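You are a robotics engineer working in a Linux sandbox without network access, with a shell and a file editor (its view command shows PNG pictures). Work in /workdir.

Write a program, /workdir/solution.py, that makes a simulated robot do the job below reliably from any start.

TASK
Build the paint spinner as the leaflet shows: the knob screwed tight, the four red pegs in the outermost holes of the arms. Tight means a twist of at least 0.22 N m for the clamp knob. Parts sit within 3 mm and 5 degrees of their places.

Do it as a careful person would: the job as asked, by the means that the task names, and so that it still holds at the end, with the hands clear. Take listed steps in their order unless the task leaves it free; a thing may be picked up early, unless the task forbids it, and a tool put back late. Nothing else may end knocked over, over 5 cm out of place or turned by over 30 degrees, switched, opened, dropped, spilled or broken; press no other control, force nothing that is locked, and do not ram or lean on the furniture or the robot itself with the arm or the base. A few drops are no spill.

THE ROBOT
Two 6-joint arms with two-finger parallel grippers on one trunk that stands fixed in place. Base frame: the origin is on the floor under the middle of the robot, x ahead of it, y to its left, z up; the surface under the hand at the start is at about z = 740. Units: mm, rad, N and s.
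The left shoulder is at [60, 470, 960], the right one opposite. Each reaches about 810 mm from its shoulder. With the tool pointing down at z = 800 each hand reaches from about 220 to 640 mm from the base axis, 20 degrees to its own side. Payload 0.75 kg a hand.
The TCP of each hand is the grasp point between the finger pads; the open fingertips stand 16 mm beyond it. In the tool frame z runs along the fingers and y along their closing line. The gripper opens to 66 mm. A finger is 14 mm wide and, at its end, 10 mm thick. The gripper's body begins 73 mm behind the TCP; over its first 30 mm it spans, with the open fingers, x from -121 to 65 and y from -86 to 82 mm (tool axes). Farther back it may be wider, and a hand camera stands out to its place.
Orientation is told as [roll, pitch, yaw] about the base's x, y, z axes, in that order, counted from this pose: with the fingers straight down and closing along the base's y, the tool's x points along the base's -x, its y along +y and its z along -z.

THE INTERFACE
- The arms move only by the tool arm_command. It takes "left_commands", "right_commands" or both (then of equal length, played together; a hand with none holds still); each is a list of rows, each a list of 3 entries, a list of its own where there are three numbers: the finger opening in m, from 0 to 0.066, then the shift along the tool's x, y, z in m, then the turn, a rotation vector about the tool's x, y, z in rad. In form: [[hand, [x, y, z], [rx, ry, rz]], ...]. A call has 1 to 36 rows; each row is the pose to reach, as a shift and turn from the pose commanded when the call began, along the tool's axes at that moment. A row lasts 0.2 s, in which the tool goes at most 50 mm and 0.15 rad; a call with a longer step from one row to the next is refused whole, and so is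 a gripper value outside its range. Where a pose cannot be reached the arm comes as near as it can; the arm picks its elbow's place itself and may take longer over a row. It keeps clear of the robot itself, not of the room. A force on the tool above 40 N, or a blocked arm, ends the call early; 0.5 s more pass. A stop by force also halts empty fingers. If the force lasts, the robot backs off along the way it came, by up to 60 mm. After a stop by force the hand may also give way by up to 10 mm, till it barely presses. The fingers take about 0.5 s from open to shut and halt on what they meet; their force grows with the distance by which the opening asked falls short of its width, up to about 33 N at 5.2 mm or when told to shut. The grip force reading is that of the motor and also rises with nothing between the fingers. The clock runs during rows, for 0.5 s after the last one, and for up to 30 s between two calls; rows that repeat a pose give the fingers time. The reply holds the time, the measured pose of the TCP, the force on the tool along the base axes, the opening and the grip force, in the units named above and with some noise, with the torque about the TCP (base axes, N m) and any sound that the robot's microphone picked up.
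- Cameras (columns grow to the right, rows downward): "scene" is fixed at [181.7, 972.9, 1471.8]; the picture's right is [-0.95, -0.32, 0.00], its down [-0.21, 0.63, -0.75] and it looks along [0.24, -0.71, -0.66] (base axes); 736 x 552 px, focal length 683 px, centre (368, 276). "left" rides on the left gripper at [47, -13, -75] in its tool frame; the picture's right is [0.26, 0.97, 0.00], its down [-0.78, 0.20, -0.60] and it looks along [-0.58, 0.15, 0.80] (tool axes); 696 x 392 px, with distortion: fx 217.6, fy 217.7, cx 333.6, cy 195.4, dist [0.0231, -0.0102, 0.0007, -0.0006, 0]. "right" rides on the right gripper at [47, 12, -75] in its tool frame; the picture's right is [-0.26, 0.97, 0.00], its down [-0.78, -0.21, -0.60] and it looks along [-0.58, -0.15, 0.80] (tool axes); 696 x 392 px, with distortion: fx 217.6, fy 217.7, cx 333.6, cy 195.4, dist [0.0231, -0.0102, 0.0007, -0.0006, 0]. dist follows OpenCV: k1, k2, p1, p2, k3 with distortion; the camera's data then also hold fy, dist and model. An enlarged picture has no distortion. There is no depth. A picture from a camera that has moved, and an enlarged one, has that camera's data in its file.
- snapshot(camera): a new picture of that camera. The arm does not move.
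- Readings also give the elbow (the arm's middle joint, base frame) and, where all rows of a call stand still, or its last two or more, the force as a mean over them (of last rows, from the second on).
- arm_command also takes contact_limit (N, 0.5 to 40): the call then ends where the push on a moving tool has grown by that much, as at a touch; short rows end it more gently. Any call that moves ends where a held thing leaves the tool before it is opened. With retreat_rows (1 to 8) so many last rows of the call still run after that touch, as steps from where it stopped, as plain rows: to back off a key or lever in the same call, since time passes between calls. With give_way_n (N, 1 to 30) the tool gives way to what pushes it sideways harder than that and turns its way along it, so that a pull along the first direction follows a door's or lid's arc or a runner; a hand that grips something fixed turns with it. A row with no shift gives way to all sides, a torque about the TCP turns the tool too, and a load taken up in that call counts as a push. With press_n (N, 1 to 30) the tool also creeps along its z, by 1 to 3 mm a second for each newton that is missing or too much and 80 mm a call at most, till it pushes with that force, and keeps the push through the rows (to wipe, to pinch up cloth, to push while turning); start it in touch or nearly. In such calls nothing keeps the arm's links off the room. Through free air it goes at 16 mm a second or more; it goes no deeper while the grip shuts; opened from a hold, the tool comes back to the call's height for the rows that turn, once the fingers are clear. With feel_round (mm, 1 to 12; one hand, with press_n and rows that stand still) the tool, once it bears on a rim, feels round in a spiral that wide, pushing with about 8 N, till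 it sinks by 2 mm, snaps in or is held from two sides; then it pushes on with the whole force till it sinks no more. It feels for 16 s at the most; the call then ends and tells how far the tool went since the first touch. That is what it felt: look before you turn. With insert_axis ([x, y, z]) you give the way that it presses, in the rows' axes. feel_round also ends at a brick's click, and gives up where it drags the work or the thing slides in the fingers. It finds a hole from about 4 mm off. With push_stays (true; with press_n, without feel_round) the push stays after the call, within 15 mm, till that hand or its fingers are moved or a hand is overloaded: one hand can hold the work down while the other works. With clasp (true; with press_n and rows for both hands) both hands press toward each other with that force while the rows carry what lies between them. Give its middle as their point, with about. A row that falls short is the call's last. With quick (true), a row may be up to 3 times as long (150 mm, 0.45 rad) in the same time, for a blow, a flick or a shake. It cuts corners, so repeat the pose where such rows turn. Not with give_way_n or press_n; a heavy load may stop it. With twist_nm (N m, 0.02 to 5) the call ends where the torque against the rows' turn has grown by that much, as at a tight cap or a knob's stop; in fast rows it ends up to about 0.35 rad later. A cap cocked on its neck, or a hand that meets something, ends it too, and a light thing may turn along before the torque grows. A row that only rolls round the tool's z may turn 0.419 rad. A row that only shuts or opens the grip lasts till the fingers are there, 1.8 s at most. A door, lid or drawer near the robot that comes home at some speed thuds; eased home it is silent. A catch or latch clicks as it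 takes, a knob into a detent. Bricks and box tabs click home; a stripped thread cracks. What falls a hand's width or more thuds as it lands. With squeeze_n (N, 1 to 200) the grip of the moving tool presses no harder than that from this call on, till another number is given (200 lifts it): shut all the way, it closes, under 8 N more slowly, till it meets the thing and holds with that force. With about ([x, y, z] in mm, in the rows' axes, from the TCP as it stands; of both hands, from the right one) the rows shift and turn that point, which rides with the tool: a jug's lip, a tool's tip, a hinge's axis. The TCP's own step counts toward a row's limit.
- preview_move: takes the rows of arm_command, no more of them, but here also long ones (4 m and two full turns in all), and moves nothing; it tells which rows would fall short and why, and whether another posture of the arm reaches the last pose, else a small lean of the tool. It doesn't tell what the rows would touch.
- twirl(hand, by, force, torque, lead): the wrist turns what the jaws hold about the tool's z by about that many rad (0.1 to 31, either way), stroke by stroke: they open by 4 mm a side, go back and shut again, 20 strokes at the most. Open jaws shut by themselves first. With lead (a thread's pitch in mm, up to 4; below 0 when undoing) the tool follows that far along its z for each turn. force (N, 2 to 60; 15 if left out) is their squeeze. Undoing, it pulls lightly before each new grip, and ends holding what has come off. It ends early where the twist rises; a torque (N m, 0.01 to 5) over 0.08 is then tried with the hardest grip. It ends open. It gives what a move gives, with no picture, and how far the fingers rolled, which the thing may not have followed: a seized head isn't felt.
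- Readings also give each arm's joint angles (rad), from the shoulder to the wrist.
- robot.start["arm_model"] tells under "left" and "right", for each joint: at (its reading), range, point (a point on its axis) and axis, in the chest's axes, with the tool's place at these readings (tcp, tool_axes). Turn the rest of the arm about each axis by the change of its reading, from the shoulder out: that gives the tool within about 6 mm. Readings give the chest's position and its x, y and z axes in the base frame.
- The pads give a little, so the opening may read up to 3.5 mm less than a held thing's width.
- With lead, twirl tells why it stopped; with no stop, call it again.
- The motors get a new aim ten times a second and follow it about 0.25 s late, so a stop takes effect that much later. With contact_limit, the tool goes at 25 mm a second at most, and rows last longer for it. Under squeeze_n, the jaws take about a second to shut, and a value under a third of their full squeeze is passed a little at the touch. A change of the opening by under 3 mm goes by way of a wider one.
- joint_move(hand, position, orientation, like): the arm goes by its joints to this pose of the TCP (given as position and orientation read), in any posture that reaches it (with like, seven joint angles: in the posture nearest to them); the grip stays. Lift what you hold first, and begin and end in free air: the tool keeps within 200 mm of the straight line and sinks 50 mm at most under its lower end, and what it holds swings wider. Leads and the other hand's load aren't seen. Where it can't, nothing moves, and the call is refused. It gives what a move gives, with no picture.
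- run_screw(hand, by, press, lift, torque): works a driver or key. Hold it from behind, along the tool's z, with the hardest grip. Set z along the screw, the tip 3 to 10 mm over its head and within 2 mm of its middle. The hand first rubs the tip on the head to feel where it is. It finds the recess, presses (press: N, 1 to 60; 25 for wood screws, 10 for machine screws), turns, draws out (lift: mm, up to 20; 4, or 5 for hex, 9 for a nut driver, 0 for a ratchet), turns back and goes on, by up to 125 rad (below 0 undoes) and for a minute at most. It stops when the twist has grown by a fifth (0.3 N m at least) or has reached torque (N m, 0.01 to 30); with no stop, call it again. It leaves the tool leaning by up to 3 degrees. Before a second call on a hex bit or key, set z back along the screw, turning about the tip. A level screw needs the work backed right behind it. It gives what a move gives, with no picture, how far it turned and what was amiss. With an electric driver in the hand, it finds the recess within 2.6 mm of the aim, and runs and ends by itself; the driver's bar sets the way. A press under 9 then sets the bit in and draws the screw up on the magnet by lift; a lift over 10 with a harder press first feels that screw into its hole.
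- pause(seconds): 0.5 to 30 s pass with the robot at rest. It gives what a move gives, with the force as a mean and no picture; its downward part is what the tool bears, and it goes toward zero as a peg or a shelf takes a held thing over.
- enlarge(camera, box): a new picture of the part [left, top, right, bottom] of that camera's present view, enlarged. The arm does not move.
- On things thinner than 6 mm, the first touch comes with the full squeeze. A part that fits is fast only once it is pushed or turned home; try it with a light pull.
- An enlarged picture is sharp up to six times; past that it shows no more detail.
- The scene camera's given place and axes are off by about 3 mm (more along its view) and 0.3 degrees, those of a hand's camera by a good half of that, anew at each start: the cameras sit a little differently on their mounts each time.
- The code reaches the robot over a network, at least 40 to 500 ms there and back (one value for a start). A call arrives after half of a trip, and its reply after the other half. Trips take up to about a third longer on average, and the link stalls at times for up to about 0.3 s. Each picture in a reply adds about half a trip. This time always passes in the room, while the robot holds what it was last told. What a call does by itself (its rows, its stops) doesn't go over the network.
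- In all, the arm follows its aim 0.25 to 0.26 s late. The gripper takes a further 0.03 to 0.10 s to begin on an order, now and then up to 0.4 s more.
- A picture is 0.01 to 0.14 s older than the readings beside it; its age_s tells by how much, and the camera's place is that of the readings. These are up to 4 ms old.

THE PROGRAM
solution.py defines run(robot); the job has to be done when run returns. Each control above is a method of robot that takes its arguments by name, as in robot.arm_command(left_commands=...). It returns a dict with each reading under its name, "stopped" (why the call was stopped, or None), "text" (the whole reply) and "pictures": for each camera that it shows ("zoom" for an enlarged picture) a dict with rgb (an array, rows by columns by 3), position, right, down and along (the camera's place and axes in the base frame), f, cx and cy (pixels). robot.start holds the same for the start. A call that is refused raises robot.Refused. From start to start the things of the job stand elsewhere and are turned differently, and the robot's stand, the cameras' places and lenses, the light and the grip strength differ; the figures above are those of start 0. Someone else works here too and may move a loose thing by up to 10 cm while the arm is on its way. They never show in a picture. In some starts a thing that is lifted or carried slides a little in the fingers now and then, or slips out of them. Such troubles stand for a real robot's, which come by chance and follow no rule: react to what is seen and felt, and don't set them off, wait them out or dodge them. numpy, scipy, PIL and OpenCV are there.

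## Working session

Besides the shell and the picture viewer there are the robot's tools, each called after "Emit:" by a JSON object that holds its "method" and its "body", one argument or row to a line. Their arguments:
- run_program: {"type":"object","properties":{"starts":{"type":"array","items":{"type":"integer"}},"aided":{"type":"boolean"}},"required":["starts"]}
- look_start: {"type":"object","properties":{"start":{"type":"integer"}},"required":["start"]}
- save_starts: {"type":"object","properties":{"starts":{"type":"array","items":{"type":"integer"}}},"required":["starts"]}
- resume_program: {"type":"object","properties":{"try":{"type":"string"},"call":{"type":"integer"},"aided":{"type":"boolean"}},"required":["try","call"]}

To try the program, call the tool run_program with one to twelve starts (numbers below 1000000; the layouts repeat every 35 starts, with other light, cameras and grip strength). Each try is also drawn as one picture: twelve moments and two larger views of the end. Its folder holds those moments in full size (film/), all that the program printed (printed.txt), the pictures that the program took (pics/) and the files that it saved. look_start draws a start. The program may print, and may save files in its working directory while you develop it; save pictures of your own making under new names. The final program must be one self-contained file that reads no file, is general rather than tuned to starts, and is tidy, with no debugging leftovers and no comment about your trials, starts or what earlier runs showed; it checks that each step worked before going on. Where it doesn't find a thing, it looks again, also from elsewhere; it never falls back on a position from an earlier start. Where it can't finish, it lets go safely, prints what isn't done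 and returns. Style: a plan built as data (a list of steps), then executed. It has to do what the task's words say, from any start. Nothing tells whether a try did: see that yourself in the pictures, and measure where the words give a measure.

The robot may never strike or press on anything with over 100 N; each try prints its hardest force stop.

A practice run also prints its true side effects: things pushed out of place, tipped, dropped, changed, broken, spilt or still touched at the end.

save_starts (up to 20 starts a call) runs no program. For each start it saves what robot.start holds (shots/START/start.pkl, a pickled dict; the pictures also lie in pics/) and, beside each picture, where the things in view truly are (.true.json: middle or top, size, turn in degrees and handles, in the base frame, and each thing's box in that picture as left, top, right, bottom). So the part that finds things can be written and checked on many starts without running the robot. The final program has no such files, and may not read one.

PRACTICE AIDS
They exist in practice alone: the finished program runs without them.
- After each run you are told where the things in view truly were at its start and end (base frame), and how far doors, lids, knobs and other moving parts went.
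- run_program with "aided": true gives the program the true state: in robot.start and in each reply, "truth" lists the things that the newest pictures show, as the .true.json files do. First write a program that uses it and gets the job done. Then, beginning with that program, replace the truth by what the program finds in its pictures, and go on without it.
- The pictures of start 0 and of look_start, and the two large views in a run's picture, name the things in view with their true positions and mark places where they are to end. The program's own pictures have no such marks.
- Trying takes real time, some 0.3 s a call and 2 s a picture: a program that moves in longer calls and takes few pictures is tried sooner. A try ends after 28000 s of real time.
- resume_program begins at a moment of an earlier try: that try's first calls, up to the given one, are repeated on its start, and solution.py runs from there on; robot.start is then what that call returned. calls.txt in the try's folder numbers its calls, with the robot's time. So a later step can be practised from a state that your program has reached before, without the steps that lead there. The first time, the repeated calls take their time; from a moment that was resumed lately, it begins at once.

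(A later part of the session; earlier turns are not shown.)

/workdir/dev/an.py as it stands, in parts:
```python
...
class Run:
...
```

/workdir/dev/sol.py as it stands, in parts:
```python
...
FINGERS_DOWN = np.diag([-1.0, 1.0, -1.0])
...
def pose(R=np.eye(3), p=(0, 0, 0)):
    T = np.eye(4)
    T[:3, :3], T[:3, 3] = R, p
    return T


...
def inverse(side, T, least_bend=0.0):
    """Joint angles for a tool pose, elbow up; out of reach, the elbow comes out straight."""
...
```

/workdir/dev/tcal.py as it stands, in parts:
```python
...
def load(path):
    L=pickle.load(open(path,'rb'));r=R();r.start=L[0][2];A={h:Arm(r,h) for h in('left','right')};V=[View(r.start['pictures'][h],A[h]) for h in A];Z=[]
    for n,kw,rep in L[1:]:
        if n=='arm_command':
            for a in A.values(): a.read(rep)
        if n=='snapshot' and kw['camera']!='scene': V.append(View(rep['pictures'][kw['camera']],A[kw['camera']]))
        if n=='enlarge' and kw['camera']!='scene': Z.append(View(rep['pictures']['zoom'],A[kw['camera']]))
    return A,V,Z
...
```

```bash
cd /workdir && cat src/j_planner.py
```

```text
# ---------------------------------------------------------------- choosing grips and places

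# How far the fingers may lean from a part's axis: for fine work, for a far part, to stand up
# a fallen one, and to carry it as it lies.
LEANS = (-0.3, -0.15, 0.0, 0.15, 0.3, 0.45, 0.58, 0.68, 0.76)
FAR_LEANS = LEANS + (0.86, 0.96)
RIGHTING = (-0.76, 0.86, 0.96)
CROSSWISE = tuple(way * (np.pi / 2 + lean) for way in (-1, 1) for lean in (-0.26, -0.13, 0.0, 0.13, 0.26))
MOVE_COST = 1.5
HANDOVER = np.array([400.0, -35.0])


@dataclasses.dataclass(frozen=True)
class Grip:
    """Which arm holds a part, where along it, and how far the fingers lean about their closing line.
    A fallen peg may also be held higher or lower than usual, or by its two ends."""
    arm: Arm
    name: str
    along: float
    lean: float
    rise: float = 0.0
    endwise: bool = False

    def on_part(self, roll=0.0):
        """The tool's pose in the part's axes."""
        hold = HOLDS[self.name]
        height = max(hold.height, 2 + 3.5 * np.cos(self.lean) + 5.4 * abs(np.sin(self.lean)) + 18 * abs(roll)) + self.rise
        turn = pose(rot((roll + self.endwise * np.pi / 2, 0, 0)))
        return upright(self.along, hold.across, height) @ turn @ tool_pose((0, 0, 0), 0, self.lean) @ pose(p=-PAD)

    @property
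    def rolls(self):
        """How far askew the fingers may come at the part; it turns to fit as they shut."""
        if symmetry(self.name):
            return 0.0, -0.12, 0.12, -0.24, 0.24
        return (0.0, -0.35, 0.35) if self.name == "peg" and self.crosswise and not self.endwise else (0.0,)

    @property
    def width(self):
        return SHAPES[self.name].skin[:, 2].max() if self.endwise else HOLDS[self.name].width

    @property
    def opening(self):
        return min(self.width + HOLDS[self.name].play, WIDE_OPEN)

    @property
    def crosswise(self):
        return self.lean in CROSSWISE

    @property
    def slant(self):
        """How far the fingers are from plumb when the part is set down."""
        return abs(abs(self.lean) - self.crosswise * np.pi / 2)

    @property
    def cost(self):
        awkward = 6 * self.crosswise + self.endwise + abs(self.rise) / 10
        return (self.slant / 0.65) ** 2 + max(0.0, abs(self.along) - 30) / 35 + awkward


@dataclasses.dataclass
class Reach:
    """A way to have a hand on a part that stands at T, with the loose things that are in its way."""
    cost: float = np.inf
    grip: Grip = None
    T: np.ndarray = None
    tool: np.ndarray = None
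    blockers: tuple = ()


def any_grip(name, arms, leans=FAR_LEANS):
    """The grips on a part, and what each costs."""
    leans = sorted({*leans, *(-lean for lean in leans if symmetry(name))})
    grips = [Grip(arm, name, along, lean) for arm in arms for along in HOLDS[name].along for lean in leans]
    return {grip: grip.cost for grip in grips}


def first_grips(thing, arms):
    """The grips with which a thing can be picked up as it stands or lies, and what each costs."""
    if not thing.lying:
        return any_grip(thing.name, arms)
    grips = list(any_grip(thing.name, arms, RIGHTING + CROSSWISE))
    if thing.name == "peg":
        grips += [dataclasses.replace(grip, rise=rise) for grip in grips if grip.crosswise for rise in (-6, 5)]
        grips += [Grip(arm, "peg", 0.0, way * np.pi / 2, -2.5, True) for arm in arms for way in (-1, 1)]
    return {grip: grip.cost for grip in grips}


def symmetry(name):
    """The turn after which a part can be gripped in the same way; 0 if any will do."""
    return np.pi if len(HOLDS[name].along) > 1 else 0.0


def hand_points(arm, tool, opening):
    return apply(tool, hand_skin(arm.sign, round(opening)))


def crowding(points, things):
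    """The cost of being at these points among the things, and the loose ones that would have to go.
    As a last resort the fingers may brush the wall of the bowl."""
    if points[:, 2].min() < TABLE_Z + 0.5:
        return np.inf, ()
    cost, blockers = 0.0, ()
    for thing in things:
        room = thing.gap(points)
        if thing.name == "board":
            cost += np.inf if room < -1 else 0.0
        elif room > 2.5:
            cost += max(0.0, 1 - room / 14) ** 2
        elif thing.loose:
            cost, blockers = cost + 2 * MOVE_COST, blockers + (thing,)
        else:
            cost += 9 - room if thing.name == "bowl" and room > -1 else np.inf
    return cost, blockers


def ways(T, offers, picking=False, shifts=(0,), taste=None):
    """The ways to have a hand on a part at T, and at T so shifted, with nothing else about; the cheapest first.
    offers gives the grips and what each costs otherwise, taste what a grip costs in a pose of the tool."""
    found = []
    for grip, cost in offers.items():
        yaws = np.arange(0, 2 * np.pi - 0.01, symmetry(grip.name) or np.pi / (24 if grip.crosswise else 12))
        for roll in grip.rolls if picking else (0.0,):
            on_part = grip.on_part(roll)
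            for tool in (T @ pose(rot_z(yaw)) @ on_part for yaw in yaws):
                if tool[2, 2] < (-0.85 if grip.crosswise else -0.3):
                    extra = taste(grip, tool) if taste else grip.crosswise * 5 * (1 + tool[2, 2])
                    strain = max(grip.arm.strain(shifted(tool, shift)) for shift in shifts)
                    found.append(Reach(cost + 10 * abs(roll) + extra + strain, grip, T, tool))
    return sorted((reach for reach in found if reach.cost < np.inf), key=lambda reach: reach.cost)


def swept(reach, shifts=(0,)):
    """Points that the hand passes through on its way to a part and back, and a small part with it."""
    points, shape = hand_points(reach.grip.arm, reach.tool, reach.grip.opening), SHAPES[reach.grip.name]
    lifted = np.vstack([points[::3], apply(reach.T, shape.skin)]) if shape.radius < 20 else points[::3]
    return np.vstack([points + shift for shift in shifts] + [lifted + height * UP for height in (25, 50)])


def cheapest(T, offers, things, picking=False, way=None, taste=None):
    """The cheapest way to have a hand on a part at T among the things, and to draw it along a way if there is one."""
    best, shifts = Reach(), [0] if way is None else np.outer(steps(0, 1, 0.25), way)
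    for reach in ways(T, offers, picking, shifts, taste):
        if reach.cost >= best.cost:
            break
        cost, reach.blockers = crowding(swept(reach, shifts), things)
        reach.cost += cost
        best = min(best, reach, key=lambda reach: reach.cost)
    return best


def best_turn(thing, arms, things, rotor):
    """By how much the rotor should be turned for a hand to get at a part that lies under it; None if no turn helps."""
    axis, best, tried = pose(p=rotor[0].at), (np.inf, None), 0
    for reach in ways(thing.T, first_grips(thing, arms), True):
        if reach.cost >= best[0] or tried > 40:
            break
        points = swept(reach)
        points = points[points[:, 2] < 890]
        cost = reach.cost + crowding(points, things)[0]
        if cost < best[0]:
            tried += 1
            for turn in steps(-np.pi, np.pi, np.pi / 24):
                there = apply(axis @ pose(rot_z(-turn)) @ inv(axis), points)
                total = cost + crowding(there, rotor)[0] + 0.4 * abs(turn) + 0.6 * (abs(turn) > 0.01)
                best = min(best, (total, turn), key=lambda option: option[0])
    return best[1]


def peg_sight(hole, outward, grip, tool):
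    """What it costs to set a peg with the camera where this pose has it.  The place of the hole is least sure along
    the line of sight; that should be nearly plumb, and run the way in which the rotor yields."""
    sight = hole - apply(tool, grip.arm.mount[:3, 3])
    return (max(0.0, abs(angle(sight, -UP) - 0.4) - 0.1) / 0.15) ** 2 + 1.5 * (unit(sight[:2]) @ outward[:2]) ** 2


def seatings(name, goals, arms, things, taste=None):
    """For each grip that can hold a part steadily at one of its goals, the best way to do so."""
    found = {}
    for grip in any_grip(name, arms, LEANS):
        best = min((cheapest(goal, {grip: 1.7 * grip.cost}, things, taste=taste) for goal in goals), key=lambda way: way.cost)
        if best.cost < np.inf:
            found[grip] = best
    limit = max(4, min([way.cost for way in found.values()], default=0) + 0.5)
    return {grip: way for grip, way in found.items() if way.cost < limit}


def free_spots(thing, board, clouds, lying):
    """Poses in which a part can stand or lie on the board, clear of the clouds of points, and the room round each."""
    period = symmetry(thing.name)
    yaws = np.arange(6) * np.pi / 3 if lying else np.arange(0, period, np.pi / 12) if period else [0]
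    grid = itertools.product(steps(-165, 165, 22), steps(-435, 435, 22), yaws)
    spots = np.array([board.T @ upright(x, y, 0, yaw) for x, y, yaw in grid])
    half = 60 if lying else thing.shape.skin[:, 1].max()
    spine = np.outer(steps(-95, 95, 20) if period else [0.0], (1, 0, 0))
    points = np.einsum("nab,kb->nka", spots[:, :3, :3], spine) + spots[:, None, :3, 3]
    room = np.min([plan_gap(points, cloud).min(1) for cloud in clouds], axis=0) - half
    middle = points[:, abs(spine[:, 0]) < 55]
    good = (room > 12) & (plan_gap(middle, board.skin).max(1) < -min(half + 12, 45))
    return spots[good] @ (on_its_side(thing.name) if lying else np.eye(4)), room[good]


def stretch(grip, places):
    """Roughly what it costs to reach as far as these places with a grip."""
    beyond = np.linalg.norm(places - SHOULDER[grip.arm.side][:2], axis=1) - 200 * np.sin(grip.slant) - 560
    return (np.maximum(0, beyond) / 25) ** 2


def stopover(thing, onward, arms, things, coming=(), keep_out=(), shun=None, held=None):
    """The cheapest way to pick a part up and stand it where one of the onward grips can take it,
    also when the coming things are there.  A fallen part may first have to be laid elsewhere."""
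    board = next(other for other in things if other.name == "board")
    clouds = [other.skin for other in [*things, *coming] if other is not board] + [*keep_out]
    picks = [Reach(0.0, held)] if held else [cheapest(thing.T, first_grips(thing, [arm]), things, True) for arm in arms]
    best = (np.inf, Reach(), Reach())
    for pick in filter(lambda pick: pick.grip, picks):
        spots, room = free_spots(thing, board, clouds, pick.grip.crosswise)
        offers = any_grip(thing.name, arms, RIGHTING) if pick.grip.crosswise else onward
        xy = spots[:, :2, 3]
        guess = np.maximum(0, 1 - room / 50) + np.linalg.norm(xy - thing.at[:2], axis=1) / 600
        if shun is not None:
            guess += 1.5 * np.maximum(0, 1 - np.linalg.norm(xy - shun, axis=1) / 200)
        later = np.min([cost + stretch(grip, xy) for grip, cost in offers.items()], axis=0)
        bound, tried = pick.cost + guess + later + stretch(pick.grip, xy), 0
        for k in np.argsort(bound):
            if bound[k] > best[0] - 0.15 or tried > (12 if best[0] < np.inf else 60):
                break
            put = cheapest(spots[k], {pick.grip: 0.0}, things)
            if put.grip and not put.blockers:
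                tried += 1
                cost = pick.cost + guess[k] + put.cost + cheapest(spots[k], offers, [*things, *coming]).cost
                best = min(best, (cost, pick, put), key=lambda option: option[0])
    return best


def choose_site(foot, builder, things):
    """Where the foot should stand for the work, and the loose things in the way of getting it there."""
    board = next(other for other in things if other.name == "board")
    grid = [(x, y, 0) for x in steps(-110, 110, 15) for y in steps(-380, 380, 15)]
    sites = np.vstack([foot.at, apply(board.T, grid)])
    slide = np.linalg.norm(sites - foot.at, axis=1)
    near, far = (np.linalg.norm(sites[:, :2] - SHOULDER[arm.side][:2], axis=1) for arm in (builder, builder.partner))
    cost = (0.8 * (slide > 0) + slide / 400 + (np.maximum(0, near - 480) / 35) ** 2 + (np.maximum(0, far - 770) / 28) ** 2
            + (np.maximum(0, 240 - np.linalg.norm(sites[:, :2] - HANDOVER * (1, builder.sign), axis=1)) / 45) ** 2)
    track = foot.at + np.linspace(0, 1, 12)[:, None, None] * (sites - foot.at)
    in_way = {}
    for thing in things:
        if thing is not board:
            in_way[thing] = (plan_gap(track, thing.skin).min(0) < 76) & (slide > 0)
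            if thing.name != "bowl":
                in_way[thing] |= plan_gap(sites, thing.skin) < (150 if thing.loose else 140)
            cost += np.where(in_way[thing], 0.6 * MOVE_COST if thing.loose else np.inf, 0)
    best = cost.argmin()
    return upright(*sites[best][:2], foot.at[2]), [thing for thing in in_way if in_way[thing][best]]
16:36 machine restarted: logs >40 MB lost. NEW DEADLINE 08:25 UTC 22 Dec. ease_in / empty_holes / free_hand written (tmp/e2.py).
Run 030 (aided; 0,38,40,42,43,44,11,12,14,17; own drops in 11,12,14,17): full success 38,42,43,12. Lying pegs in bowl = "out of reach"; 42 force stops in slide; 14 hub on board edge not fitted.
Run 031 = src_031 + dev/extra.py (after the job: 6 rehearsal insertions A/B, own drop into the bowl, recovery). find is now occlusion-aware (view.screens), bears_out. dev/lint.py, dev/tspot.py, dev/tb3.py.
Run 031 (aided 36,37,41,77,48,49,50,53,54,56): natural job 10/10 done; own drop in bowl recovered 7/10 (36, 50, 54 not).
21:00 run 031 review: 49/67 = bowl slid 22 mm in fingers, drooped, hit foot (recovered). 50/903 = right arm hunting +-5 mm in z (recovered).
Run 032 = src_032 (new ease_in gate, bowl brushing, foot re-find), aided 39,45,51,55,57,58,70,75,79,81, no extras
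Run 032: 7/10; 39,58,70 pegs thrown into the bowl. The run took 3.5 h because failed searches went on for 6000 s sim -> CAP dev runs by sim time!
```

```bash
cd /workdir && cat dev/an.py dev/entry.py dev/ep2.py; cat tmp/exp_j.py | head -60; cd dev; python -c "
from an import *
r=Run('032_start45')
print([a for a in dir(r) if a[0]!='_'])
" 
```

```text
import sys;sys.path.insert(0,'/workdir/dev')
from sol import *
import pickle,os,time,glob
from tfit import draw,sheet
np.set_printoptions(precision=1,suppress=True,linewidth=200)
class R:pass
exec(open('/workdir/dev/rec.py').read())
class Run:
    def __init__(s,name):
        s.dir=d=glob.glob(f'/workdir/runs/{name}')[0];s.L=list(_read(d+'/log.pkl'));s.F=pickle.load(open(d+'/fits.pkl','rb')) if os.path.exists(d+'/fits.pkl') else []
        r=R();r.start=_unpack(s.L[0][2]);s.B=Builder(r);s.A={a.side:a for a in s.B.arms}
        if not os.path.exists(d+'/calib.pkl'):
            V=[s.view(i) for i in range(1,38) if s.L[i][0]=='snapshot'][:16];calibrate(s.B.arms,V);pickle.dump([(a.offsets,a.flex,a.mount) for a in s.B.arms],open(d+'/calib.pkl','wb'))
        for a,c in zip(s.B.arms,pickle.load(open(d+'/calib.pkl','rb'))): a.offsets,a.flex,a.mount=c
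    def at(s,i):
        j=max(k for k in range(i+1) if 'left_position' in s.L[k][2])
        for a in s.A.values(): a.read(s.L[j][2])
    def view(s,i):
        s.at(i);n,k,r=s.L[i];return View(list(_unpack(r)['pictures'].values())[0],s.A[k['camera']])
    def truth(s,i,name,at):
        t=[t for t in s.L[i][2].get('truth',[]) if name.split()[0] in t['name'] and ('holder' in t['name'])==(name=='holder') and ('board' in t['name'])==(name=='board')]
        return min(t,key=lambda t:norm(np.array(t['centre'])-at)) if t else None
    def fits(s,a,b,names=None,least=0):
        for n,name,g,T,q,v in s.F:
            if a<=n<=b and name in KINDS and (not names or name in names) and q>=least:
                c=apply(T,(0,0,SHAPES[name].skin[:,2].max()/2));t=s.truth(n,name,c)
                print(n,name,'%.2f'%q,'d',T[:3,3]-g[:3,3],'tilt %.1f'%np.degrees(angle(T[:3,2],UP)),*(['err',c-t['centre'],'t',t['tilt']] if t else []),len(v))
    def pic(s,i,name=None,k=-1,which=3,size=(696,392)):
        f=[x for x in s.F if x[0]==i and (name is None or x[1]==name)];f=[f[k]] if name else list({x[1]:x for x in sorted(f,key=lambda x:x[4])}.values())
        im=draw(s.view(i),[(SHAPES[x[1]],x[which],()) for x in f],size);cv2.putText(im,str(i),(4,16),0,.55,(0,255,255),2);return im
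from an import *
rows=[]
for d in sorted(glob.glob('/workdir/runs/'+sys.argv[1])):
    name=os.path.basename(d);r=Run(name);tr=open(r.dir+'/trace.txt').read().splitlines()
    C=[int(l.split()[0]) for l in tr if 'check_seated' in l or 'line_up' in l or 'free_hand' in l or 'INJECT' in l]
    for l in tr:
        if ' ease_in ' not in l: continue
        e=int(l.split()[0]);at=np.array(eval(l.split('peg')[1]),float);end=min([c for c in C if c>e] or [len(r.L)-1]);seq=[];ih=None
        V=[x.split()[3:] for x in tr if 'VARIANT' in x and int(x.split()[0])<=e]
        for i in range(e+1,end+1):
            if r.L[i][0]!='enlarge': continue
            P=[f for f in r.F if f[0]==i and f[1]=='peg'];A=[f for f in r.F if f[0]==i and 'arm' in f[1]]
            if not A: continue
            v=r.view(i)
            if P: ih=inv(v.tool)@max(P,key=lambda f:f[4])[3]
            if ih is None:
                f=[f for f in r.F if f[0]<=e and f[1]=='peg'][-1];ih=inv(r.view(f[0]).tool)@f[3]
            peg=v.tool@ih;T=A[0][3];hole=apply(T,at);out=unit((T[:3,:3]@at)*(1,1,0));tan=np.cross(UP,out);off=peg[:3,3]-hole
            t=r.L[i][2]['truth'];bl=[x for x in t if 'blue' in x['name']];tp=r.truth(i,'peg',peg[:3,3]+20*UP)
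            seq.append(dict(i=i,rad=off@out,tan=off@tan,z=off[2],dip=(apply(A[0][2],at)-hole)[2],tilt=bl[0]['tilt'] if bl else -1,h=tp['centre'][2]-837,sup=A[0][4],meas=bool(P),ptilt=tp['tilt'],
                 sight=unit((hole-v.eye)*(1,1,0)),out=out,tanv=tan,sh=unit((hole-SHOULDER['left'])*(1,1,0)),tool=v.tool,peg=peg,hole=hole,q=v.q))
        rows.append((name,e,V[-1] if V else ['nat','1'],seq))
pickle.dump(rows,open('/workdir/tmp/entry.pkl','wb'))
from an import *
for spec in sys.argv[1:]:
    name,a,b=spec.split(':');r=Run(name);print(name);base=None;c=None
    for i in range(int(a),int(b)+1):
        n,k,x=r.L[i];T=x.get('truth',[]);bl=[t for t in T if 'blue' in t['name']]
        if bl: c=np.array(bl[0]['centre'])
        s='';
        if n=='arm_command':
            r.at(i);sd='left' if 'left_commands' in k else 'right';A=r.A[sd];p=apply(A.T,PAD)
            if base is None: base=p*(1,1,0)
            s='%s%d %s w%.1f %s'%(sd[0],len(k[sd+'_commands']),p-base,A.width,k.get('squeeze_n',''))
        pg=['%d:z%d r%d y%d t%d'%(np.degrees(heading(np.array(t['centre'])-c)),t['centre'][2],norm((np.array(t['centre'])-c)[:2]),t['yaw'],t['tilt']) for t in T if t['name']=='carrier peg' and c is not None and norm((np.array(t['centre'])-c)[:2])<135]
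        print(i,n[:3],x.get('time_s',''),s,[l for l in x.get('text','').splitlines() if 'heard' in l] or '',bl and (bl[0]['yaw'],bl[0]['tilt']),' | '.join(pg))


import pickle
def run(robot):
    B=Builder(robot);A=B.arms[0];LOG=[]
    def rec(tag,rep=None):
        rep=rep or A.reply
        LOG.append((tag,np.array(rep['left_joint angles']),np.array(rep['left_position']),np.array(rep['left_orientation']),rep['time_s'],A.command.copy()))
    home=tool_pose((430,200,900),-0.6)
    def go():
        A.move(shifted(home,30*UP));A.resync();A.move(home,8);rec('go')
    def step(d,reps,**k):
        D=inv(A.command)@shifted(A.command,d)
        A.send([[0.066,list(D[:3,3]/1000),[0,0,0]]]*reps,**k)
    def jm(d):
        T=shifted(A.command,d)
        A.read(robot.joint_move(hand='left',position=list(T[:3,3]),like=list(A.reply['left_joint angles']),orientation=list(Rotation.from_matrix(T[:3,:3]@FINGERS_DOWN).as_euler('xyz'))));A.command=T
    which=int(abs(robot.start['left_position'][0])*10)%1000
    print(which)
    try:
        go()
        for _ in range(8):
            step(-1*UP,2);rec('a_step')
            for _ in range(2): step(0*UP,2);rec('a_zero')
        go()
        for _ in range(16): step(-1*UP,1);rec('b_step1')
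        go()
        for _ in range(16): step(-1*UP,5);rec('c_step5')
        go()
        for _ in range(16): jm(-1*UP);rec('d_jm')
        go()
        for _ in range(16): step(-1*UP,2,contact_limit=40);rec('e_limit')
        go()
        for _ in range(16): step(-1*UP,2,quick=True);rec('f_quick')
        go()
        for _ in range(16): A.move(shifted(A.T,-1*UP),1.5);rec('g_move')
    finally: pickle.dump(LOG,open('j.pkl','wb'))
['A', 'B', 'F', 'L', 'at', 'dir', 'fits', 'pic', 'truth', 'view']
```

```bash
cd /workdir && cat src/g_fit.py; grep -n "peg" src/f_parts.py src/c_view.py; grep -n "ease_in" runs/032_start45/trace.txt
```

```text
# ---------------------------------------------------------------- fitting a shape to pictures

def outline(view, shape, T, others, spacing=4.0):
    """The edge points of a shape that a view can show (its own axes), their pixels and their normals there."""
    scale = view.scale(T[:3, 3])
    points, along = shape.edges(apply(inv(T), view.eye), max(0.6, spacing / scale))
    places = apply(T, points)
    seen = view.shows(places, max(2.0, 0.7 * scale)) & view.sees(places, 0.5, others)
    pixels = view.project(places[seen])
    step = view.project(places[seen] + 0.1 * along[seen] @ T[:3, :3].T) - pixels
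    return points[seen], pixels, step[:, ::-1] * (1, -1) / (np.linalg.norm(step, axis=1, keepdims=True) + 1e-9)


def shrunk(view, factor):
    """The picture, smoothed and made smaller by a whole factor."""
    image = view.rgb[:view.size[1] // factor * factor, :view.size[0] // factor * factor].astype(np.float32)
    return cv2.GaussianBlur(cv2.resize(image, None, fx=1 / factor, fy=1 / factor, interpolation=cv2.INTER_AREA), (0, 0), 0.7)


def sweep(views, shape, T, reach, turn, pivot, others):
    """The turn about the pivot's z, up to turn, and the level shift, up to reach, that fit the pictures best."""
    scales = [view.scale(T[:3, 3]) for view in views]
    pitch = max(1.0, 1.3 / max(scales), reach / 22)
    shifts = np.array(list(itertools.product(steps(-reach, reach, pitch), repeat=2)))
    factors = [max(1, int(scale * pitch / 1.5)) for scale in scales]
    grains = [cv2.GaussianBlur(grain(shrunk(v, k)), (0, 0), 1.0) for v, k in zip(views, factors)]
    best = (-np.inf, T, np.zeros(3))
    lever = np.linalg.norm(apply(inv(pivot), shape.skin)[:, :2], axis=1).max()
    for yaw in steps(-turn, turn, 1.5 * pitch / lever):
        turned, score, count = T @ pivot @ pose(rot_z(yaw)) @ inv(pivot), np.zeros(len(shifts)), 0
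        for view, factor, field in zip(views, factors, grains):
            points, pixels, normals = outline(view, shape, turned, others, 3.0 * factor)
            if len(points):
                moves = np.array([view.project(apply(turned, points) + d) - pixels for d in np.eye(3)[:2]])
                found = sample(field, (pixels + np.tensordot(shifts, moves, 1) + 0.5) / factor - 0.5)
                score += found[..., 0] @ (normals[:, 0] ** 2 - normals[:, 1] ** 2) + found[..., 1] @ (2 * normals.prod(1))
                count += len(points)
        score = score / (count + 10) - 0.02 * (shifts ** 2).sum(1) / reach ** 2
        if score.max() > best[0]:
            best = (score.max(), turned, np.r_[shifts[score.argmax()], 0])
    return best[1:]


def edge_offsets(image, pixels, normals, window):
    """How far along each normal the likeliest edge lies, and whether there is one."""
    along = np.arange(-window - 1, window + 1.01, 0.5)
    lines = pixels[:, None] + along[None, :, None] * normals[:, None]
    profile = sum(sample(image, lines + k * normals[:, None, ::-1] * (1, -1)) for k in (-1, 0, 1)) / 3
    slope = np.linalg.norm(profile[:, 2:] - profile[:, :-2], axis=2)
    before, here, after = slope[:, :-2], slope[:, 1:-1], slope[:, 2:]
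    merit = (here >= before) * (here > after) * (here > 3.5) * np.minimum(here, 25) ** 0.7
    merit = merit * np.exp(-0.5 * (along[2:-2] / (0.6 * window)) ** 2)
    pick = np.arange(len(pixels)), merit.argmax(1)
    bend = np.minimum(before[pick] - 2 * here[pick] + after[pick], -1e-6)
    return along[2:-2][pick[1]] + 0.25 * (before[pick] - after[pick]) / bend, merit.max(1) > 0


def fit(views, shape, guess, spread, others=(), reach=4.0, turn=0.0, pivot=np.eye(4)):
    """Fits a shape's edges to the views; gives its pose and the share of the edges that were found.

    spread tells how far the guess may be off, along and about the axes of pivot, a pose on the shape.
    All views but the last may be shifted a little as a whole, as a camera's place is not known exactly.
    """
    start, shift = sweep(views, shape, guess, reach, turn, pivot, others)
    T = shifted(start, shift)
    scales = [view.scale(T[:3, 3]) for view in views]
    play = [0.3 * scale + 0.002 * view.focal[0] for view, scale in zip(views[:-1], scales)] + [0.01]
    stiffness = 1 / np.r_[spread, np.repeat(play, 2)] ** 2
    slips, support = np.zeros((len(views), 2)), 0.0
    for window in (2.5, 1.8, 1.2, 0.8, 0.6, 0.6):
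        off = inv(start @ pivot) @ T @ pivot
        H, g = np.diag(stiffness), -stiffness * np.r_[off[:3, 3], rotvec(off), slips.ravel()]
        near = []
        for k, (view, scale) in enumerate(zip(views, scales)):
            factor = max(1, int(window * scale / 4))
            points, pixels, normals = outline(view, shape, T, others)
            if len(points) < 6:
                continue
            width = max(window * scale / factor, 1.2 + window / 2)
            miss, found = edge_offsets(shrunk(view, factor), (pixels + slips[k] + 0.5) / factor - 0.5, normals, width)
            miss = miss * factor
            J = np.zeros((len(points), len(g)))
            for j, x in enumerate(0.01 * np.eye(6)):
                J[:, j] = ((view.project(apply(nudged(T @ pivot, x) @ inv(pivot), points)) - pixels) * normals).sum(1) / 0.01
            J[:, 6 + 2 * k:8 + 2 * k] = normals
            weight = found / (1 + (miss / (0.4 * width * factor)) ** 2) / max(0.4, 0.15 * scale) ** 2 * min(1, 40 / len(points))
            H, g = H + J.T @ (weight[:, None] * J), g + J.T @ (weight * miss)
            near.append(found & (abs(miss) < max(0.8, 0.35 * scale)))
        if sum(map(len, near)) < 15:
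            return guess, 0.0
        x = np.linalg.solve(H, g)
        T, slips, support = nudged(T @ pivot, x) @ inv(pivot), slips + x[6:].reshape(-1, 2), np.concatenate(near).mean()
    return T, support
src/f_parts.py:45:    "peg": Shape(rounds=[(0, 11, 3.75, 0), (11, 32.7, 8, 0), (32, 36, 6, 0), (36, 40, 3.5, 0)],
src/f_parts.py:70:    "peg": Kind((1.17, 0.04, -0.72), 25),
src/f_parts.py:74:ROLLERS = ("bearing", "hub", "knob", "peg")
src/f_parts.py:96:         "blue arm": BAR_HOLD, "orange arm": BAR_HOLD, "knob": Hold(34, 8), "peg": Hold(16, 22.5, play=10)}
src/c_view.py:94:        """The share of red in the picture along the axis of a peg, if one stood at T."""
236: 545  862    ease_in peg(-92, 0, 1)
273: 594  926    ease_in peg(92, 0, 1)
327: 687 1054    ease_in peg(92, 0, 1)
340: 707 1080    ease_in peg(92, 0, 1)
394: 796 1208    ease_in peg(-92, 0, 1)
```

```bash
cd /workdir/dev && ls ../runs | grep 033; python -c "
from an import *
np.set_printoptions(precision=1,suppress=True,linewidth=200)
d=sorted(glob.glob('/workdir/runs/033*'))[0]
L=pickle.load(open(d+'/j.pkl','rb'))
q0=None
for tag,q,p,o,t,C in L[:45]:
    R=Rotation.from_euler('xyz',o).as_matrix()@FINGERS_DOWN
    qq=inverse('left',pose(R,p));qc=inverse('left',C)
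    if tag=='go': q0=qq;c0=qc;print(qq,np.round(q,3))
    print(tag,'%.1f'%t,'cmd',(qc-c0)/0.001534,'read',(qq-q0)/0.001534,'lag',(qc-qq)*1000)
"

```

```text
033_start0
033_start39
033_start58
[-0.6  0.4  1.5 -0.   1.2 -0. ] [0.6 0.4 0.  1.5 0.  1.2 0. ]
go 5.4 cmd [0. 0. 0. 0. 0. 0.] read [0. 0. 0. 0. 0. 0.] lag [-0.6 -5.6  4.3  0.6 -8.5 -3.1]
a_step 6.4 cmd [ 0.   0.8  1.   0.  -1.8 -0. ] read [ 0.3  1.3  0.2  0.  -1.5  0.2] lag [-1.  -6.3  5.6  0.6 -9.  -3.5]
a_zero 7.4 cmd [ 0.   0.8  1.   0.  -1.8 -0. ] read [-0.1  1.1  1.2  0.7 -2.3 -0.3] lag [-0.5 -6.   4.  -0.5 -7.7 -2.6]
a_zero 8.4 cmd [ 0.   0.8  1.   0.  -1.8 -0. ] read [-0.3  2.1  0.6  0.7 -1.3 -0.6] lag [-0.  -7.5  5.  -0.4 -9.2 -2.2]
a_step 9.5 cmd [ 0.   1.7  2.   0.  -3.6 -0. ] read [-0.3  1.9  2.7  0.7 -3.3 -0.5] lag [-0.2 -5.9  3.1 -0.4 -8.9 -2.3]
a_zero 10.5 cmd [ 0.   1.7  2.   0.  -3.6 -0. ] read [-0.4  1.8  3.6  0.6 -4.1 -0.7] lag [ 0.1 -5.8  1.8 -0.4 -7.8 -2.1]
a_zero 11.5 cmd [ 0.   1.7  2.   0.  -3.6 -0. ] read [-0.6  2.2  4.1  0.6 -5.  -0.9] lag [ 0.4 -6.4  1.  -0.4 -6.3 -1.8]
a_step 12.6 cmd [ 0.   2.5  2.9  0.  -5.4 -0. ] read [-0.7  2.   5.4  0.7 -7.4 -0.9] lag [ 0.4 -4.8  0.5 -0.5 -5.5 -1.7]
a_zero 13.6 cmd [ 0.   2.5  2.9  0.  -5.4 -0. ] read [-0.4  2.7  4.6  0.6 -6.  -0.7] lag [ 0.1 -6.   1.7 -0.4 -7.5 -2.1]
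a_zero 14.6 cmd [ 0.   2.5  2.9  0.  -5.4 -0. ] read [-0.4  2.7  5.4  0.7 -6.8 -0.6] lag [ 0.  -5.9  0.5 -0.4 -6.4 -2.1]
a_step 15.7 cmd [ 0.   3.3  3.9  0.  -7.2 -0. ] read [-0.8  4.   6.2  1.3 -7.5 -1.3] lag [ 0.6 -6.5  0.8 -1.4 -8.1 -1.1]
a_zero 16.7 cmd [ 0.   3.3  3.9  0.  -7.2 -0. ] read [-0.9  4.4  6.   1.3 -7.  -1.3] lag [ 0.8 -7.2  1.1 -1.4 -8.8 -1. ]
a_zero 17.7 cmd [-0.   3.3  3.9  0.  -7.2 -0. ] read [-0.9  4.5  6.1  1.3 -7.4 -1.3] lag [ 0.8 -7.4  0.8 -1.4 -8.2 -1. ]
a_step 18.8 cmd [-0.   4.2  4.8  0.  -9.  -0. ] read [ -0.7   5.3   6.6   1.3 -10.5  -1.2] lag [ 0.6 -7.2  1.6 -1.5 -6.2 -1.2]
a_zero 19.8 cmd [ 0.   4.2  4.8  0.  -9.  -0. ] read [ -0.7   5.2   7.3   1.3 -11.2  -1.2] lag [ 0.5 -7.2  0.5 -1.5 -5.1 -1.2]
a_zero 20.8 cmd [ 0.   4.2  4.8  0.  -9.  -0. ] read [ -0.9   5.9   6.7   1.3 -10.   -1.3] lag [ 0.7 -8.2  1.4 -1.4 -7.  -1. ]
a_step 22.1 cmd [  0.    5.    5.8   0.  -10.8  -0. ] read [ -0.9   5.9   7.9   1.3 -11.2  -1.4] lag [ 0.8 -6.9  1.  -1.4 -7.9 -1. ]
a_zero 23.1 cmd [ -0.    5.    5.8   0.  -10.8  -0. ] read [ -1.    5.7   8.9   1.3 -12.   -1.4] lag [ 0.9 -6.6 -0.5 -1.4 -6.7 -0.9]
a_zero 24.1 cmd [ -0.    5.    5.8   0.  -10.8  -0. ] read [ -0.8   7.4   7.7   1.3 -11.2  -1.2] lag [ 0.6 -9.3  1.4 -1.3 -7.9 -1.2]
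a_step 25.2 cmd [ -0.    5.9   6.7   0.  -12.6  -0. ] read [ -0.7   7.7   7.7   1.3 -12.8  -1.2] lag [ 0.5 -8.3  2.8 -1.4 -8.2 -1.3]
a_zero 26.2 cmd [ -0.    5.9   6.7   0.  -12.6  -0. ] read [ -0.8   7.8   8.3   1.3 -13.4  -1.3] lag [ 0.6 -8.5  1.9 -1.4 -7.2 -1.2]
a_zero 27.2 cmd [  0.    5.9   6.7   0.  -12.6  -0. ] read [ -0.8   8.1   8.3   1.3 -12.4  -1.2] lag [ 0.6 -8.9  1.8 -1.3 -8.7 -1.2]
a_step 28.3 cmd [  0.    6.7   7.6   0.  -14.4  -0. ] read [ -0.5   7.9  10.5   1.3 -15.7  -1. ] lag [ 0.2 -7.3 -0.1 -1.4 -6.4 -1.6]
a_zero 29.3 cmd [ -0.    6.7   7.6   0.  -14.4  -0. ] read [ -0.5   7.9  11.2   1.3 -16.5  -0.9] lag [ 0.1 -7.3 -1.2 -1.4 -5.3 -1.6]
a_zero 30.3 cmd [  0.    6.7   7.6   0.  -14.4  -0. ] read [ -0.5   8.4  10.8   1.3 -15.3  -1. ] lag [ 0.2 -8.1 -0.6 -1.4 -7.1 -1.6]
[-0.6  0.4  1.5 -0.   1.2 -0. ] [0.6 0.4 0.  1.5 0.  1.2 0. ]
go 34.3 cmd [0. 0. 0. 0. 0. 0.] read [0. 0. 0. 0. 0. 0.] lag [  0.8  -5.7   5.3   1.1 -11.3   2.6]
b_step1 35.1 cmd [ 0.   0.8  1.   0.  -1.8 -0. ] read [-0.   1.4  2.6 -0.  -3.4 -0.6] lag [ 0.8 -6.7  2.8  1.1 -8.9  3.6]
b_step1 36.0 cmd [-0.   1.7  2.   0.  -3.6 -0. ] read [-0.1  2.2  2.2 -0.  -4.4 -0.1] lag [  1.   -6.6   4.9   1.1 -10.    2.8]
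b_step1 36.8 cmd [-0.   2.5  2.9  0.  -5.4 -0. ] read [ 0.1  3.7  3.  -0.  -6.7  0.1] lag [ 0.7 -7.6  5.2  1.1 -9.3  2.5]
b_step1 37.7 cmd [-0.   3.3  3.9  0.  -7.2 -0. ] read [ 0.2  4.3  3.3 -0.  -6.2  0.3] lag [  0.4  -7.2   6.2   1.2 -12.8   2.2]
b_step1 38.5 cmd [-0.   4.2  4.8  0.  -9.  -0. ] read [  0.1   6.2   3.8  -0.  -10.    0.1] lag [ 0.7 -8.9  6.9  1.1 -9.8  2.5]
b_step1 39.3 cmd [ -0.    5.    5.8   0.  -10.8  -0. ] read [ -0.2   6.7   7.9   1.3 -12.6  -0.7] lag [ 1.1 -8.4  2.  -0.9 -8.5  3.6]
b_step1 40.2 cmd [ -0.    5.9   6.7   0.  -12.6  -0. ] read [ -0.3   6.7   8.4   1.3 -13.1  -0.8] lag [  1.2  -7.1   2.8  -0.9 -10.5   3.8]
b_step1 41.1 cmd [ -0.    6.7   7.6   0.  -14.4  -0. ] read [ -0.1   6.3  10.8   1.4 -15.7  -0.6] lag [ 0.9 -5.   0.4 -1.  -9.2  3.5]
b_step1 42.0 cmd [ -0.    7.6   8.6   0.  -16.2  -0. ] read [ -0.5   7.4  11.1   1.3 -16.5  -1. ] lag [  1.5  -5.4   1.4  -0.9 -10.8   4.1]
b_step1 42.8 cmd [ -0.    8.5   9.5   0.  -18.   -0. ] read [ -0.2   8.9  11.4   1.4 -20.2  -0.7] lag [ 1.1 -6.3  2.3 -1.1 -7.8  3.7]
b_step1 43.6 cmd [ -0.    9.4  10.4   0.  -19.7  -0. ] read [ -0.5  10.8  11.2   1.4 -22.   -1. ] lag [ 1.5 -8.   4.  -1.  -7.8  4.1]
b_step1 44.5 cmd [ -0.   10.2  11.3   0.  -21.5  -0. ] read [ -0.2  11.3  14.8   1.4 -24.7  -0.8] lag [ 1.2 -7.3 -0.  -1.  -6.4  3.8]
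b_step1 45.3 cmd [ -0.   11.1  12.2   0.  -23.3  -0. ] read [ -0.3  11.   15.9   1.4 -26.9  -0.8] lag [ 1.2 -5.6 -0.4 -1.1 -5.8  3.9]
b_step1 46.1 cmd [ -0.   12.   13.    0.  -25.1  -0. ] read [ -0.4  12.3  16.1   1.4 -28.4  -1. ] lag [ 1.5 -6.2  0.6 -1.1 -6.3  4.1]
b_step1 47.0 cmd [ -0.   12.9  13.9   0.  -26.9  -0. ] read [ -0.3  13.8  15.9   1.4 -29.7  -0.8] lag [ 1.3 -7.1  2.2 -1.1 -6.9  3.9]
b_step1 47.8 cmd [ -0.   13.8  14.8   0.  -28.6  -0. ] read [ -0.5  15.   16.4   1.4 -31.3  -1.1] lag [ 1.6 -7.5  2.9 -1.1 -7.2  4.2]
[-0.6  0.4  1.5 -0.   1.2 -0. ] [0.6 0.4 0.  1.5 0.  1.2 0. ]
go 51.9 cmd [0. 0. 0. 0. 0. 0.] read [0. 0. 0. 0. 0. 0.] lag [ -1.2  -8.4   7.2   4.3 -12.4  -3.8]
c_step5 53.5 cmd [ 0.   0.8  1.   0.  -1.8 -0. ] read [ 0.1  1.   1.8  0.  -4.1  0.1] lag [-1.4 -8.7  5.9  4.3 -8.9 -4. ]
c_step5 55.2 cmd [ 0.   1.7  2.   0.  -3.6 -0. ] read [-0.4  0.8  3.4  0.  -5.5 -0.4] lag [-0.6 -7.   4.9  4.3 -9.6 -3.2]
```

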